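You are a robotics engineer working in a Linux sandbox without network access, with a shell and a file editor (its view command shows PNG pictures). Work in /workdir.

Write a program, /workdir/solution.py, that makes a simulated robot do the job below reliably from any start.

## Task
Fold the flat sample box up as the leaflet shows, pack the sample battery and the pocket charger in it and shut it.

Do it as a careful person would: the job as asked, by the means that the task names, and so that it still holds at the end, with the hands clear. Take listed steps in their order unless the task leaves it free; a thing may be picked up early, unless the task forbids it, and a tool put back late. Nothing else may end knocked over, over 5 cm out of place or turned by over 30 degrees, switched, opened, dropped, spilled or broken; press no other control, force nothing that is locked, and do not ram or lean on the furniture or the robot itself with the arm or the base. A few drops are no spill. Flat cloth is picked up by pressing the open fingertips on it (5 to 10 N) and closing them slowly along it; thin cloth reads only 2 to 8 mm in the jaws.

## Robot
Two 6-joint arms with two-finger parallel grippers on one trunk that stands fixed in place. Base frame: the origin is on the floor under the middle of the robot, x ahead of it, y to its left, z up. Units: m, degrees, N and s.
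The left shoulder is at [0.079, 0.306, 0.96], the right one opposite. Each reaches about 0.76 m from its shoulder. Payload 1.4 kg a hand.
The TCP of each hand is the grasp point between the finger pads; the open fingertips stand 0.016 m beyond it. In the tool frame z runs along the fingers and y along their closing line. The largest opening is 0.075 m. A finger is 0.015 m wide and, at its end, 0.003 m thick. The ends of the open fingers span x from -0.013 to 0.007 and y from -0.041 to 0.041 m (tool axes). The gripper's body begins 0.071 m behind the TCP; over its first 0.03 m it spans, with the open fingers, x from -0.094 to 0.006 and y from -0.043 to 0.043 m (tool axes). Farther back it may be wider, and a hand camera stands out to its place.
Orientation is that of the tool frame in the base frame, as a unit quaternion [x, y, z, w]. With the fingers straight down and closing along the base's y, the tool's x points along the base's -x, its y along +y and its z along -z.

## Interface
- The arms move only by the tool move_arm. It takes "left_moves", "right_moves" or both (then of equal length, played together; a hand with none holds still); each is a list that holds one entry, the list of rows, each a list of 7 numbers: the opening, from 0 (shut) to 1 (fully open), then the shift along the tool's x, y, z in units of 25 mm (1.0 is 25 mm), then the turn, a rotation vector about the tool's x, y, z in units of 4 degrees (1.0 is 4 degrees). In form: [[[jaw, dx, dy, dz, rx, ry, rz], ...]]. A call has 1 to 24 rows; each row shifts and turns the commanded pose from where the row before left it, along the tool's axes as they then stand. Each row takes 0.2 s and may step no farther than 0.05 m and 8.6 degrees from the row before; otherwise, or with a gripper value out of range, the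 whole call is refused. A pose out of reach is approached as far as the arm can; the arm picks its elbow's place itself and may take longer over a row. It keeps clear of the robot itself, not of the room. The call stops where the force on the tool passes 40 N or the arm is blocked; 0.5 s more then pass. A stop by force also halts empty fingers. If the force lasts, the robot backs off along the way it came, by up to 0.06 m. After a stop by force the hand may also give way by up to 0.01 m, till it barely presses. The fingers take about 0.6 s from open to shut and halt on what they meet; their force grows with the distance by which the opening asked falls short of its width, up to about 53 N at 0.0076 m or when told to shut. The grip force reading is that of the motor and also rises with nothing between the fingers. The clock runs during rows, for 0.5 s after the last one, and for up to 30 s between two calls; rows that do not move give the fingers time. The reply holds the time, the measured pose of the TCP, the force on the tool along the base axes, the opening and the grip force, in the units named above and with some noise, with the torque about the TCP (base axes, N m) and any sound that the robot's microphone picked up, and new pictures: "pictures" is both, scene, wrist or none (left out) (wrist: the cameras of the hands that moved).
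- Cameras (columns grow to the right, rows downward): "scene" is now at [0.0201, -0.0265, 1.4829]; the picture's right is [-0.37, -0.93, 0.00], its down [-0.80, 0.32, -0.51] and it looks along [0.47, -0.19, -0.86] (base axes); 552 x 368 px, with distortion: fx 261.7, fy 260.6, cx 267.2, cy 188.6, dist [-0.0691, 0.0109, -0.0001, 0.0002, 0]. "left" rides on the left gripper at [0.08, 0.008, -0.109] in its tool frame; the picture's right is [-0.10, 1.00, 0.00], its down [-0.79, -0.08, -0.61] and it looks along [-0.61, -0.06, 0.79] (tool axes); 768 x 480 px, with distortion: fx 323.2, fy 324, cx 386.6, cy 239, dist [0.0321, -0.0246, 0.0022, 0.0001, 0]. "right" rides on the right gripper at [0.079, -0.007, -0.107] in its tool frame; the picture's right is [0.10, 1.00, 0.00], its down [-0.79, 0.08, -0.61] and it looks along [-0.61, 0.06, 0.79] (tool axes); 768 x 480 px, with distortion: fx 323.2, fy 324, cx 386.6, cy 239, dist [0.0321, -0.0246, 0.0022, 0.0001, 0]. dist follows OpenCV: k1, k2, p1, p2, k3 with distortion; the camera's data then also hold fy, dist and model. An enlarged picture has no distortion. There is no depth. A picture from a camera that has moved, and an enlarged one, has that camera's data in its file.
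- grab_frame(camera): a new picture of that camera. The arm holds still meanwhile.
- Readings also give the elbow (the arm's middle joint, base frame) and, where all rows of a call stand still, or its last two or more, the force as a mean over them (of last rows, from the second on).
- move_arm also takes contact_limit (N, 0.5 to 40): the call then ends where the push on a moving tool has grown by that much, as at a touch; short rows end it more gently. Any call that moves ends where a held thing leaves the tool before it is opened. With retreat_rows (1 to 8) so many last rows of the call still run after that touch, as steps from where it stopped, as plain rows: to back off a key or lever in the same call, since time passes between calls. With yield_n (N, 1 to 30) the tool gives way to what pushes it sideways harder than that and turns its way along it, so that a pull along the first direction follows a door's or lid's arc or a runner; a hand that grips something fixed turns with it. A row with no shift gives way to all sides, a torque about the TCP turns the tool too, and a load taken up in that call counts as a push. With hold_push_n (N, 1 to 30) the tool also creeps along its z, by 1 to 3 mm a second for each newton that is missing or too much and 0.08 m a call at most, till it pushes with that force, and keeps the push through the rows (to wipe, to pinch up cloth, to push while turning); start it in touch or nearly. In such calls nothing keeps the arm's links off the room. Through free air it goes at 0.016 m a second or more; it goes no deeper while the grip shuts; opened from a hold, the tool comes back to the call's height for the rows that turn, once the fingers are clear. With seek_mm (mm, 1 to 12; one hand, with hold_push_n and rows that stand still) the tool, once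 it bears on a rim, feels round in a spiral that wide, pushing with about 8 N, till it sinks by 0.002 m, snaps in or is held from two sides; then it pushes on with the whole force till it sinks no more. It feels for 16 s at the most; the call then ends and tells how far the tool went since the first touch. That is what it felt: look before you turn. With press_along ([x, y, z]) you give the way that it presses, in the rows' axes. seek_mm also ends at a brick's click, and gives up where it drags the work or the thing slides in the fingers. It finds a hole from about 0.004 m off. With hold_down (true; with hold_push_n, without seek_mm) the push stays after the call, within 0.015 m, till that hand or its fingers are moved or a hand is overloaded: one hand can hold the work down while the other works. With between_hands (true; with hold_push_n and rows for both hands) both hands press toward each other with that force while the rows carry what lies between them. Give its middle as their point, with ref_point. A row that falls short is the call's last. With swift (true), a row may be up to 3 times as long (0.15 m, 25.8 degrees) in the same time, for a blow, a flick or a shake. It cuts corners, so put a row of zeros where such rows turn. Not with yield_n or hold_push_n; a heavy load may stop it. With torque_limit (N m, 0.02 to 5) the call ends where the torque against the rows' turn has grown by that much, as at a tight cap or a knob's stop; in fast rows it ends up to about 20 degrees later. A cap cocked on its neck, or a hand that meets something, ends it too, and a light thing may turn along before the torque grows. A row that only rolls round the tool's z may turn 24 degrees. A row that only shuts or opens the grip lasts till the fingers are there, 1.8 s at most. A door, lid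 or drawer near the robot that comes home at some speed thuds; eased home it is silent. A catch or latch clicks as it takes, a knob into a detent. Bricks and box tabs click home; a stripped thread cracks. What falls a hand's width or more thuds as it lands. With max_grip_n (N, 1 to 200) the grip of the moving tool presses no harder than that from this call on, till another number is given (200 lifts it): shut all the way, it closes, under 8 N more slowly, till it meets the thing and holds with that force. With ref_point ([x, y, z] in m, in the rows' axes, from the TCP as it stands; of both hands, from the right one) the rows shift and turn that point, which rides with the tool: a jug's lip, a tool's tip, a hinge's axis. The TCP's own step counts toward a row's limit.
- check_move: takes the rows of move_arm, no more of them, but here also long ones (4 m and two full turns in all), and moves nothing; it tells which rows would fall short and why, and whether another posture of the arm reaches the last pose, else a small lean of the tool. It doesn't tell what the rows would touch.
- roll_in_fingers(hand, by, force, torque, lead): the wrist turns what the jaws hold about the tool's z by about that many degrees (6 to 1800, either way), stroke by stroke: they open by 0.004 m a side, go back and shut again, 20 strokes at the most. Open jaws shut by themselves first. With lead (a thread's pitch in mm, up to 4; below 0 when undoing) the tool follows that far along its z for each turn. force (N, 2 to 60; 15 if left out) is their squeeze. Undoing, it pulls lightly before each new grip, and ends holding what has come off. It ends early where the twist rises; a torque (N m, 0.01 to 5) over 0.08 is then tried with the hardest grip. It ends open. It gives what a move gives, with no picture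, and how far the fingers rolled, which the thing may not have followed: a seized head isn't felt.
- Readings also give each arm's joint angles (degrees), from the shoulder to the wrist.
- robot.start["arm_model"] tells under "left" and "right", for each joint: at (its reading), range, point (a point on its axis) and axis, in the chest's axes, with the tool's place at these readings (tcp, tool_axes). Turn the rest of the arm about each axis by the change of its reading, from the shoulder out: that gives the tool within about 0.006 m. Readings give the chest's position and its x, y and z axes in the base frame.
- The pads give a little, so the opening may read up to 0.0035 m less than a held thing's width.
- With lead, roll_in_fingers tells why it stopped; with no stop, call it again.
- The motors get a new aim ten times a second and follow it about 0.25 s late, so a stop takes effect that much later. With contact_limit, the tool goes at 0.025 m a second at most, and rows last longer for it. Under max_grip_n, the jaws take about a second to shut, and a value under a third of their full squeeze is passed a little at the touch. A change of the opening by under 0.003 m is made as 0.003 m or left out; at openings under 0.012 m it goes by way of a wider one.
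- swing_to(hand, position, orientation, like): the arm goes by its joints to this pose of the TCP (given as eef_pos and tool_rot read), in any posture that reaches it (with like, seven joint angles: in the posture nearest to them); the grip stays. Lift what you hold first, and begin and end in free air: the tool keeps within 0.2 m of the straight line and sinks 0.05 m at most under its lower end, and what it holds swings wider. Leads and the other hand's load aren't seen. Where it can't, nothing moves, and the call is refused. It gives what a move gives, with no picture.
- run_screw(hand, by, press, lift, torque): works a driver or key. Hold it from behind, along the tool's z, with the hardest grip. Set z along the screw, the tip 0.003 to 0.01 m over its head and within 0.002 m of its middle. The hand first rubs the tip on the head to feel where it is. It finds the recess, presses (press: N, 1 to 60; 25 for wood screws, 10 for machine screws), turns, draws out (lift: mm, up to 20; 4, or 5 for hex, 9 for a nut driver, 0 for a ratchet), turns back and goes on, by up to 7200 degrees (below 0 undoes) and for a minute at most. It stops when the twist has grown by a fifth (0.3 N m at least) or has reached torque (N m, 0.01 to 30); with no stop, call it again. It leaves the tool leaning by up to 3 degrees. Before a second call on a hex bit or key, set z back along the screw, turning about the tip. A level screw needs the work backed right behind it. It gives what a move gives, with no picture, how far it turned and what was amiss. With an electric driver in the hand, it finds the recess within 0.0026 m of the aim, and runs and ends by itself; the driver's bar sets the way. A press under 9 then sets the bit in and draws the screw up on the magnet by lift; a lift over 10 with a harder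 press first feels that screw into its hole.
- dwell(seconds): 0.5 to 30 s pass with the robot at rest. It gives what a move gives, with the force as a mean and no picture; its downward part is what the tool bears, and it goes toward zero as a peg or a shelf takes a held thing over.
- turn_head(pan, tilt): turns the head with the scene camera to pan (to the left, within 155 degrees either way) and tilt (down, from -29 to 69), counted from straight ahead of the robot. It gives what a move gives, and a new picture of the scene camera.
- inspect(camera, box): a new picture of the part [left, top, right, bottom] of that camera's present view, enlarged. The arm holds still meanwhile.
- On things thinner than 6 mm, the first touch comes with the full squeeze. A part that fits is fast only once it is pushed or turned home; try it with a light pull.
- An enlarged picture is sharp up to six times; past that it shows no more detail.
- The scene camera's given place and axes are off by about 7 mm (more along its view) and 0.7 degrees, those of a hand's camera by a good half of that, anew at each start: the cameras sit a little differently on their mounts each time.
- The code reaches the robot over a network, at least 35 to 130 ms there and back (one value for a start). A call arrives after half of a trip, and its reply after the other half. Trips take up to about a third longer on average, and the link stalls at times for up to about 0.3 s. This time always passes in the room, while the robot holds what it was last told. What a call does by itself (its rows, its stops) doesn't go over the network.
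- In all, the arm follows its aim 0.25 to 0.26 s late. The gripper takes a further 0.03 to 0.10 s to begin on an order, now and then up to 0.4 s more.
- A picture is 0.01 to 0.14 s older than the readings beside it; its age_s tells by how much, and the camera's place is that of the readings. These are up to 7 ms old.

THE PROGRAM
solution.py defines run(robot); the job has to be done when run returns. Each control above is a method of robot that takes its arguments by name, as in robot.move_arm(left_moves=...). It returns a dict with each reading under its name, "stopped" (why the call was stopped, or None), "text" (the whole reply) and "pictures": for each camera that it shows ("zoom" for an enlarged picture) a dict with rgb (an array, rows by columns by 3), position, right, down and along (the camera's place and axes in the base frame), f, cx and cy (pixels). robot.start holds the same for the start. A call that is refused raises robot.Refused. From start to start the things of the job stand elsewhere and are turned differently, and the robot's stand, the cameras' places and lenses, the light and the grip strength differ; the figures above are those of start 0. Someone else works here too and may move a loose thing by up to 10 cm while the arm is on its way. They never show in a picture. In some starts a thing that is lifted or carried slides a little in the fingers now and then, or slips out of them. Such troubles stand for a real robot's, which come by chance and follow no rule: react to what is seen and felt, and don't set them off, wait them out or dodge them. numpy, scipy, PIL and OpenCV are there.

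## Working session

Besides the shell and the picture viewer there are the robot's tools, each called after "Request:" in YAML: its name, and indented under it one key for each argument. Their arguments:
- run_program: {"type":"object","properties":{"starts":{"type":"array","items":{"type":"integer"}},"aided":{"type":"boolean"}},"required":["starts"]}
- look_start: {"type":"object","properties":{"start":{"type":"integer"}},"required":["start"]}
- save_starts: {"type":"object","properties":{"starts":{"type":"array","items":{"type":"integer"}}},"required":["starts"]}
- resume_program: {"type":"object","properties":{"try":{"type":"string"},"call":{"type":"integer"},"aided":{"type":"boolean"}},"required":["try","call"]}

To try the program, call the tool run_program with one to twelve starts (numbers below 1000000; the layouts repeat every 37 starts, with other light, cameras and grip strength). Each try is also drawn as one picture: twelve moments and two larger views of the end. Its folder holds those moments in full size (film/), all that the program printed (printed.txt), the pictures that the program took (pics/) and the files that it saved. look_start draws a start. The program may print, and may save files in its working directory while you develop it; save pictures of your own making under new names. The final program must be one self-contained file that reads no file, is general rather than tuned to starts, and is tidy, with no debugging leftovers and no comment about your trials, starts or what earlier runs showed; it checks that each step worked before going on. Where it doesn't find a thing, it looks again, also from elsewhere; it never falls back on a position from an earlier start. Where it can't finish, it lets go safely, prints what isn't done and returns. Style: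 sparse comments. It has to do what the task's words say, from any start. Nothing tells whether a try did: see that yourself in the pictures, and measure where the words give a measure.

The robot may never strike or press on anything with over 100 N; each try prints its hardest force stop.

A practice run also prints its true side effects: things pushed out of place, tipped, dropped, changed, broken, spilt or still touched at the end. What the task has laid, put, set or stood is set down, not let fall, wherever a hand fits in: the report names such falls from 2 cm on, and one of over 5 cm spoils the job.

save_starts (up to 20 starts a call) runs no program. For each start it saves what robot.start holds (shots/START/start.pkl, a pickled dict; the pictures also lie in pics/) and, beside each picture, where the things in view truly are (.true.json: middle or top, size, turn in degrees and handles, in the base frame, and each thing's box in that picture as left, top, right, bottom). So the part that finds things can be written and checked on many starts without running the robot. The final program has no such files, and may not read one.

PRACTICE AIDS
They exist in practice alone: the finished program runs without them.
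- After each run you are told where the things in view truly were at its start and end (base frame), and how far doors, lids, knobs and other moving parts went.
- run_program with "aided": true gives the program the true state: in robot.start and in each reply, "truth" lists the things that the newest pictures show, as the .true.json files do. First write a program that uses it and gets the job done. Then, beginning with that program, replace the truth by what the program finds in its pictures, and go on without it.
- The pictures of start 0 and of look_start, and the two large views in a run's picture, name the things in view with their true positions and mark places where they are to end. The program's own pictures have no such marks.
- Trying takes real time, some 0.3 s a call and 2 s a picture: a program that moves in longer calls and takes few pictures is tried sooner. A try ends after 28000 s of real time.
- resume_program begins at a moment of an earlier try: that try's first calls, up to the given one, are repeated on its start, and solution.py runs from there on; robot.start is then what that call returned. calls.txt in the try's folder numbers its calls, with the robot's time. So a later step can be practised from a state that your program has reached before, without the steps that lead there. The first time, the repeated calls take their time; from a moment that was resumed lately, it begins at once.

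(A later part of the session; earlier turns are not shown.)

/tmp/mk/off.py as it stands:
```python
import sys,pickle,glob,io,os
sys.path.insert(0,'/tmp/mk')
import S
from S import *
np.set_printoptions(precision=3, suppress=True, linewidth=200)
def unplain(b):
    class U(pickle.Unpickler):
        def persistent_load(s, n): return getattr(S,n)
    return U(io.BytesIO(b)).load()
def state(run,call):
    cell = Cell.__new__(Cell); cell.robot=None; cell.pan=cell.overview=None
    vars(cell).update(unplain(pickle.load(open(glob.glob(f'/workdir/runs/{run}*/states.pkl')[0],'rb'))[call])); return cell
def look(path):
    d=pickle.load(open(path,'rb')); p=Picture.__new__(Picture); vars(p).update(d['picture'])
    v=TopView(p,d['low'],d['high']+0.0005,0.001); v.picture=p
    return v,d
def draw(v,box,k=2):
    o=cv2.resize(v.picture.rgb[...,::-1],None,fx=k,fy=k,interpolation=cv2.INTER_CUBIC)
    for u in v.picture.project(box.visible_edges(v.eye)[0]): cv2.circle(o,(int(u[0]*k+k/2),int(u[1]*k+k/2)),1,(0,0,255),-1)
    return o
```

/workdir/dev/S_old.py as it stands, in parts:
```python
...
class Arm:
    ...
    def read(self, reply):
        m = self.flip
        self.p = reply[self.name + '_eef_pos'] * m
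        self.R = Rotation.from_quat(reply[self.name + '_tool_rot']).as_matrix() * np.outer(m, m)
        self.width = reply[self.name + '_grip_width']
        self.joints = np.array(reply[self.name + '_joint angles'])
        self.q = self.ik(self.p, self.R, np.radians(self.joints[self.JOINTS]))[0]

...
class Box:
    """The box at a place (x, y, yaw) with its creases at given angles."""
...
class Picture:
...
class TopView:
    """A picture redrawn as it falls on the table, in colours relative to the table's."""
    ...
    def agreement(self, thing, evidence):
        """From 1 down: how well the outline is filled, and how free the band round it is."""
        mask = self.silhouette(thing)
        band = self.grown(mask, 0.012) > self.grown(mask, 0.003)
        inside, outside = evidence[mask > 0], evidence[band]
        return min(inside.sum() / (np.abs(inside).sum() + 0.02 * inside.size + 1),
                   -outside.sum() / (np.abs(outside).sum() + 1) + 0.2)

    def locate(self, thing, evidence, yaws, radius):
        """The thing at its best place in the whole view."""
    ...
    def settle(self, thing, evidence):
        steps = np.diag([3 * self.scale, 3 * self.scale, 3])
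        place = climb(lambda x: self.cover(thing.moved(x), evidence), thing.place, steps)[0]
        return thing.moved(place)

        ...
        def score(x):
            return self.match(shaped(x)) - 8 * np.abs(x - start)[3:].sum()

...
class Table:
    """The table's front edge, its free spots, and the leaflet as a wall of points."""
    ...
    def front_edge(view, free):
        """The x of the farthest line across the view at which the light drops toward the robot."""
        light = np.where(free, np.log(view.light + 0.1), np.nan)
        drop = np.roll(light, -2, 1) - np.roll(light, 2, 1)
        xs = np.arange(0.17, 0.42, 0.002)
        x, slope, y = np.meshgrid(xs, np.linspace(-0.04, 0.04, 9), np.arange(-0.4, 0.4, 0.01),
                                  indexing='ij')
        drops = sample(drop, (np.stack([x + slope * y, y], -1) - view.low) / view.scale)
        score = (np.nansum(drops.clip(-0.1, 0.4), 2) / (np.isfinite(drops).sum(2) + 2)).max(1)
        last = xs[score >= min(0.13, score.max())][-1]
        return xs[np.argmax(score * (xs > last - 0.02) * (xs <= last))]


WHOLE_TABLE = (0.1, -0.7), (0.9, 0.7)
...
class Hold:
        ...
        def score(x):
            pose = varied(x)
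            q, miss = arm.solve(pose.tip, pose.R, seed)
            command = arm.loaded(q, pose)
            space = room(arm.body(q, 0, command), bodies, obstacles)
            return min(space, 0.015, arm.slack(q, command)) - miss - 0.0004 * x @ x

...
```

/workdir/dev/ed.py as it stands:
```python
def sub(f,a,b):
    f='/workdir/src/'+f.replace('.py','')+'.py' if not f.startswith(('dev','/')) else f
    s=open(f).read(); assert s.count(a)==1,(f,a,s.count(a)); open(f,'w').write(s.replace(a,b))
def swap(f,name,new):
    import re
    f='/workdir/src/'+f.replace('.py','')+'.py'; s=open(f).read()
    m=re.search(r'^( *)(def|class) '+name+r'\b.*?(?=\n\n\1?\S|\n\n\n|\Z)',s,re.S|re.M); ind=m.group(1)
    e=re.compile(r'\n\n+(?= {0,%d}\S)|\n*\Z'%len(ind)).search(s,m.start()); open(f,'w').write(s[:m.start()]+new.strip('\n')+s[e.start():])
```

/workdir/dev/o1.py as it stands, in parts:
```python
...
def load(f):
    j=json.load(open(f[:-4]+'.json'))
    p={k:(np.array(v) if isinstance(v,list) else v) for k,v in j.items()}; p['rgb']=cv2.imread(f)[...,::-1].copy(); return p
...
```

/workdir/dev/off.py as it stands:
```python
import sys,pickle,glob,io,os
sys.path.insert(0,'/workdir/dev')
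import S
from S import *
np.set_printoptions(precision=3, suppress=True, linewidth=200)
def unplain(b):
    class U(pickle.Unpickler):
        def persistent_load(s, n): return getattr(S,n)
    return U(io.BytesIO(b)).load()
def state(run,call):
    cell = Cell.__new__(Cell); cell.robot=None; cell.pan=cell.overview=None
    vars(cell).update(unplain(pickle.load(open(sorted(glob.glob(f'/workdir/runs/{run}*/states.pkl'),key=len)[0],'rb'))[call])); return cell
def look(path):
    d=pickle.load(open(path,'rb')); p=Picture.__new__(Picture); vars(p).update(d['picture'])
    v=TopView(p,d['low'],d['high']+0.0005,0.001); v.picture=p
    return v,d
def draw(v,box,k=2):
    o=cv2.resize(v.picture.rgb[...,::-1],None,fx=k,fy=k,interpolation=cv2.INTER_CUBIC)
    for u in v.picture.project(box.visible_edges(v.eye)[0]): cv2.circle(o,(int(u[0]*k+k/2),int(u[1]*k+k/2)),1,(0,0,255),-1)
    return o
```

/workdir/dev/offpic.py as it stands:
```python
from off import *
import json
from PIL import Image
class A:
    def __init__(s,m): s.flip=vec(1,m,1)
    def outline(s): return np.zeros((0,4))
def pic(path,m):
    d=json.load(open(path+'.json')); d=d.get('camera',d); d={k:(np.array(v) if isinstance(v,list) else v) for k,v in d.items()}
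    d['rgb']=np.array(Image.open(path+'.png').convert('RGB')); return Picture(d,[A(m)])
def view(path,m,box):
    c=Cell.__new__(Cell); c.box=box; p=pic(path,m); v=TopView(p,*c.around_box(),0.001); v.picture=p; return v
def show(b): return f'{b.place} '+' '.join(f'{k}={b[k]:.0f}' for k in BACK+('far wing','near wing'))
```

View /workdir/pics/s.png

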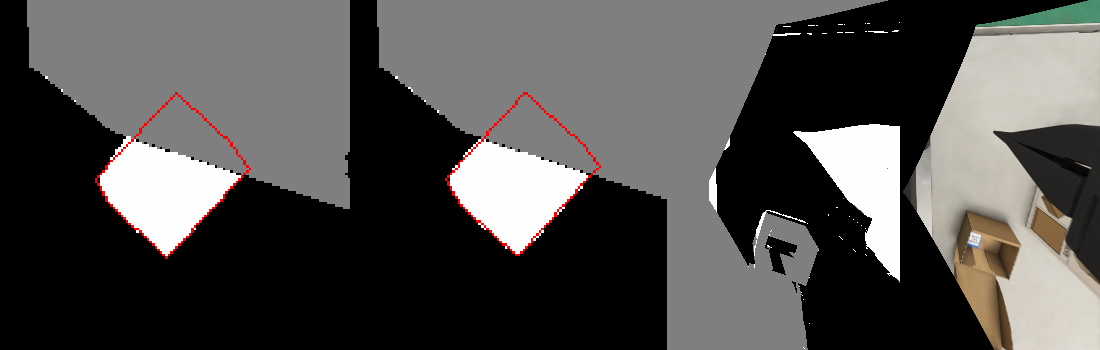

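```bash
cd /workdir && python3 - <<'E'
import sys; sys.path.insert(0,'dev')
from ed import *
sub('d_sight','''        xs = np.arange(0.17, 0.42, 0.002)
''','''        xs = np.arange(0.2, 0.42, 0.002)
''')
sub('d_sight','''        last = xs[score >= min(0.13, score.max())][-1]
''','''        last = max(xs[score >= 0.13], default=xs[0])  # the chest may hide the edge
''')
E
./build; python3 - <<'E'
import glob
open('/workdir/dev/S_old.py','w').write('\n\n'.join(open(f).read() for f in sorted(glob.glob('/workdir/dev/src_103/*.py'))))
E
cat > dev/sv.py <<'E'
from offpic import *
import S_old, re, multiprocessing as mp
def one(d):
    calls=[l.split() for l in open(d+'/calls.txt') if re.search('inspect|grab_frame|turn_head',l)]
    pics=sorted((f for f in glob.glob(d+'/pics/*.png') if not os.path.basename(f).startswith('000')),key=lambda f:int(os.path.basename(f).split('_')[0]))
    zs=[f for f in pics[2:22] if 'zoom' in f and json.load(open(f[:-4]+'.json'))['f']<450]
    if not zs: return d,None
    j=json.load(open(zs[0][:-4]+'.json')); j={k:(np.array(v) if isinstance(v,list) else v) for k,v in j.items()}; j['rgb']=np.array(Image.open(zs[0]).convert('RGB')); out=''
    for M in (S_old,S):
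        v=M.TopView(M.Picture(j,[A(1)]),*WHOLE_TABLE,0.004)
        b=v.settle(v.locate(M.Box((0.42,0,0)),v.card,range(-180,180,6),0.34),v.card)
        t=M.Table(v,[b]); out+=f' | {b.place} agr {v.agreement(b,v.card):.2f} edge {t.edge:.3f} spots {len(t.spots)}'
    return d,out
if __name__=='__main__':
    ds=[d for r in sys.argv[1:] for d in sorted(glob.glob(f'/workdir/runs/{r}_start*'))]
    seen={}
    for d in ds: seen.setdefault(int(d.split('start')[1])%37,d)
    for d,o in mp.Pool(8).map(one,[seen[k] for k in sorted(seen)]): print(int(d.split('start')[1])%37,os.path.basename(d),o)
E
cd dev; nproc; OMP_NUM_THREADS=1 python3 sv.py 103 102 101 100 099 098 097 096 095 094 093 092 091 090 2>&1 | cut -c1-170
```

```text
2
0 100_start518  | [ 0.515 -0.208 30.   ] agr 0.85 edge 0.300 spots 2725 | [ 0.515 -0.208 30.   ] agr 0.85 edge 0.300 spots 2805
1 101_start556  | [ 0.514 -0.101 -6.   ] agr 0.96 edge 0.312 spots 3287 | [ 0.514 -0.101 -6.   ] agr 0.96 edge 0.312 spots 3344
2 102_start520  | [   0.4     -0.004 -169.5  ] agr 0.84 edge 0.200 spots 3510 | [   0.4     -0.004 -169.5  ] agr 0.84 edge 0.206 spots 3446
3 102_start558  | [ 0.376 -0.065 -0.75 ] agr 0.95 edge 0.212 spots 3583 | [ 0.376 -0.065 -0.75 ] agr 0.95 edge 0.212 spots 3583
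4 100_start522  | [ 0.411 -0.017 14.25 ] agr 0.86 edge 0.256 spots 3187 | [ 0.411 -0.017 14.25 ] agr 0.86 edge 0.256 spots 3187
5 101_start560  | [ 0.38  -0.058  0.75 ] agr 0.84 edge 0.208 spots 3421 | [ 0.38  -0.058  0.75 ] agr 0.84 edge 0.212 spots 3423
6 102_start561  | [   0.491   -0.013 -170.25 ] agr 0.95 edge 0.264 spots 3581 | [   0.491   -0.013 -170.25 ] agr 0.95 edge 0.264 spots 3667
7 100_start525  | [ 0.471 -0.146 17.625] agr 0.90 edge 0.208 spots 3859 | [ 0.471 -0.146 17.625] agr 0.90 edge 0.210 spots 3874
8 101_start563  | [  0.417  -0.072 153.   ] agr 0.94 edge 0.226 spots 3805 | [  0.417  -0.072 153.   ] agr 0.94 edge 0.226 spots 3805
9 100_start527  | [  0.436   0.007 123.75 ] agr 0.88 edge 0.268 spots 3603 | [  0.435   0.006 123.   ] agr 0.94 edge 0.268 spots 3603
10 102_start565  | [  0.368  -0.004 -33.75 ] agr 0.94 edge 0.214 spots 3880 | [  0.368  -0.004 -33.75 ] agr 0.94 edge 0.218 spots 3817
11 102_start566  | [ 0.452 -0.066 -6.375] agr 0.84 edge 0.344 spots 2813 | [ 0.452 -0.066 -6.375] agr 0.84 edge 0.344 spots 2813
12 100_start419  | [  0.409   0.018 -21.75 ] agr 0.86 edge 0.260 spots 3261 | [  0.409   0.018 -21.75 ] agr 0.85 edge 0.260 spots 3261
13 101_start568  | [ 0.355 -0.046  9.   ] agr 0.95 edge 0.204 spots 3458 | [ 0.355 -0.046  9.   ] agr 0.95 edge 0.200 spots 3458
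14 101_start569  | [ 0.516 -0.072 21.75 ] agr 0.86 edge 0.308 spots 2862 | [ 0.516 -0.072 21.75 ] agr 0.86 edge 0.308 spots 2862
15 100_start533  | [  0.435  -0.056 -25.5  ] agr 0.89 edge 0.216 spots 3270 | [  0.435  -0.056 -25.5  ] agr 0.89 edge 0.216 spots 3270
16 101_start571  | [  0.499  -0.064 156.   ] agr 0.82 edge 0.260 spots 3188 | [  0.499  -0.064 156.   ] agr 0.82 edge 0.260 spots 3188
18 100_start536  | [ 0.352 -0.113 13.5  ] agr 0.94 edge 0.194 spots 3030 | [ 0.352 -0.113 13.5  ] agr 0.95 edge 0.200 spots 3030
19 101_start574  | [ 0.524  0.039 23.625] agr 0.97 edge 0.272 spots 3962 | [ 0.524  0.039 23.625] agr 0.97 edge 0.272 spots 3962
20 102_start575  | [   0.388   -0.1   -163.5  ] agr 0.95 edge 0.212 spots 3317 | [   0.388   -0.1   -163.5  ] agr 0.95 edge 0.214 spots 3317
21 100_start539  | [ 0.447 -0.178 21.   ] agr 0.94 edge 0.268 spots 3103 | [ 0.447 -0.178 21.   ] agr 0.94 edge 0.268 spots 3103
22 103_start614  | [ 0.46 -0.09 12.75] agr 0.95 edge 0.270 spots 3585 | [ 0.46 -0.09 12.75] agr 0.95 edge 0.270 spots 3585
23 103_start615  | [   0.395    0.111 -164.625] agr 0.89 edge 0.218 spots 3538 | [   0.395    0.111 -164.625] agr 0.89 edge 0.212 spots 3641
24 103_start616  | [  0.417  -0.07  152.625] agr 0.93 edge 0.272 spots 3317 | [  0.417  -0.07  152.625] agr 0.93 edge 0.272 spots 3317
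25 100_start543  | [ 0.484 -0.061 23.25 ] agr 0.97 edge 0.312 spots 3092 | [ 0.484 -0.061 23.25 ] agr 0.97 edge 0.312 spots 3148
26 103_start618  | [   0.518    0.089 -146.25 ] agr 0.93 edge 0.320 spots 3406 | [   0.518    0.089 -146.25 ] agr 0.93 edge 0.320 spots 3406
27 103_start619  | [   0.487   -0.04  -180.   ] agr 0.91 edge 0.308 spots 3343 | [   0.487   -0.04  -180.   ] agr 0.91 edge 0.308 spots 3343
28 097_start398  | [  0.402  -0.114 -12.   ] agr 0.89 edge 0.264 spots 2952 | [  0.402  -0.114 -12.   ] agr 0.88 edge 0.264 spots 3042
30 103_start30  | [ 0.405  0.004 -1.875] agr 0.89 edge 0.194 spots 3715 | [ 0.405  0.004 -1.875] agr 0.89 edge 0.200 spots 3721
31 103_start31  | [ 0.456 -0.045 31.125] agr 0.95 edge 0.312 spots 3185 | [ 0.456 -0.045 31.125] agr 0.95 edge 0.312 spots 3279
32 103_start32  | [  0.38   -0.112 160.5  ] agr 0.91 edge 0.220 spots 3301 | [  0.38   -0.113 160.125] agr 0.91 edge 0.220 spots 3299
33 103_start33  | [ 0.496 -0.162 13.5  ] agr 0.93 edge 0.268 spots 3162 | [ 0.496 -0.162 13.5  ] agr 0.93 edge 0.268 spots 3162
34 103_start34  | [ 0.312 -0.12  18.   ] agr 0.62 edge 0.204 spots 2651 | [ 0.307 -0.113 17.625] agr 0.90 edge 0.200 spots 2639
35 103_start35  | [0.412 0.023 4.5  ] agr 0.92 edge 0.204 spots 3762 | [0.412 0.023 4.5  ] agr 0.92 edge 0.206 spots 3661
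36 103_start36  | [   0.402   -0.109 -181.5  ] agr 0.93 edge 0.214 spots 3176 | [   0.402   -0.109 -181.5  ] agr 0.93 edge 0.214 spots 3176
```

```bash
cd /workdir && ./build "" && tail -3 solution.py
```

```text
    log('END', f'{time.time()-t0:.0f}s real', {k: round(v) for k, v in Dev.spent.items()}); print('END', tell(Dev.cell), Dev.n, 'calls')
```

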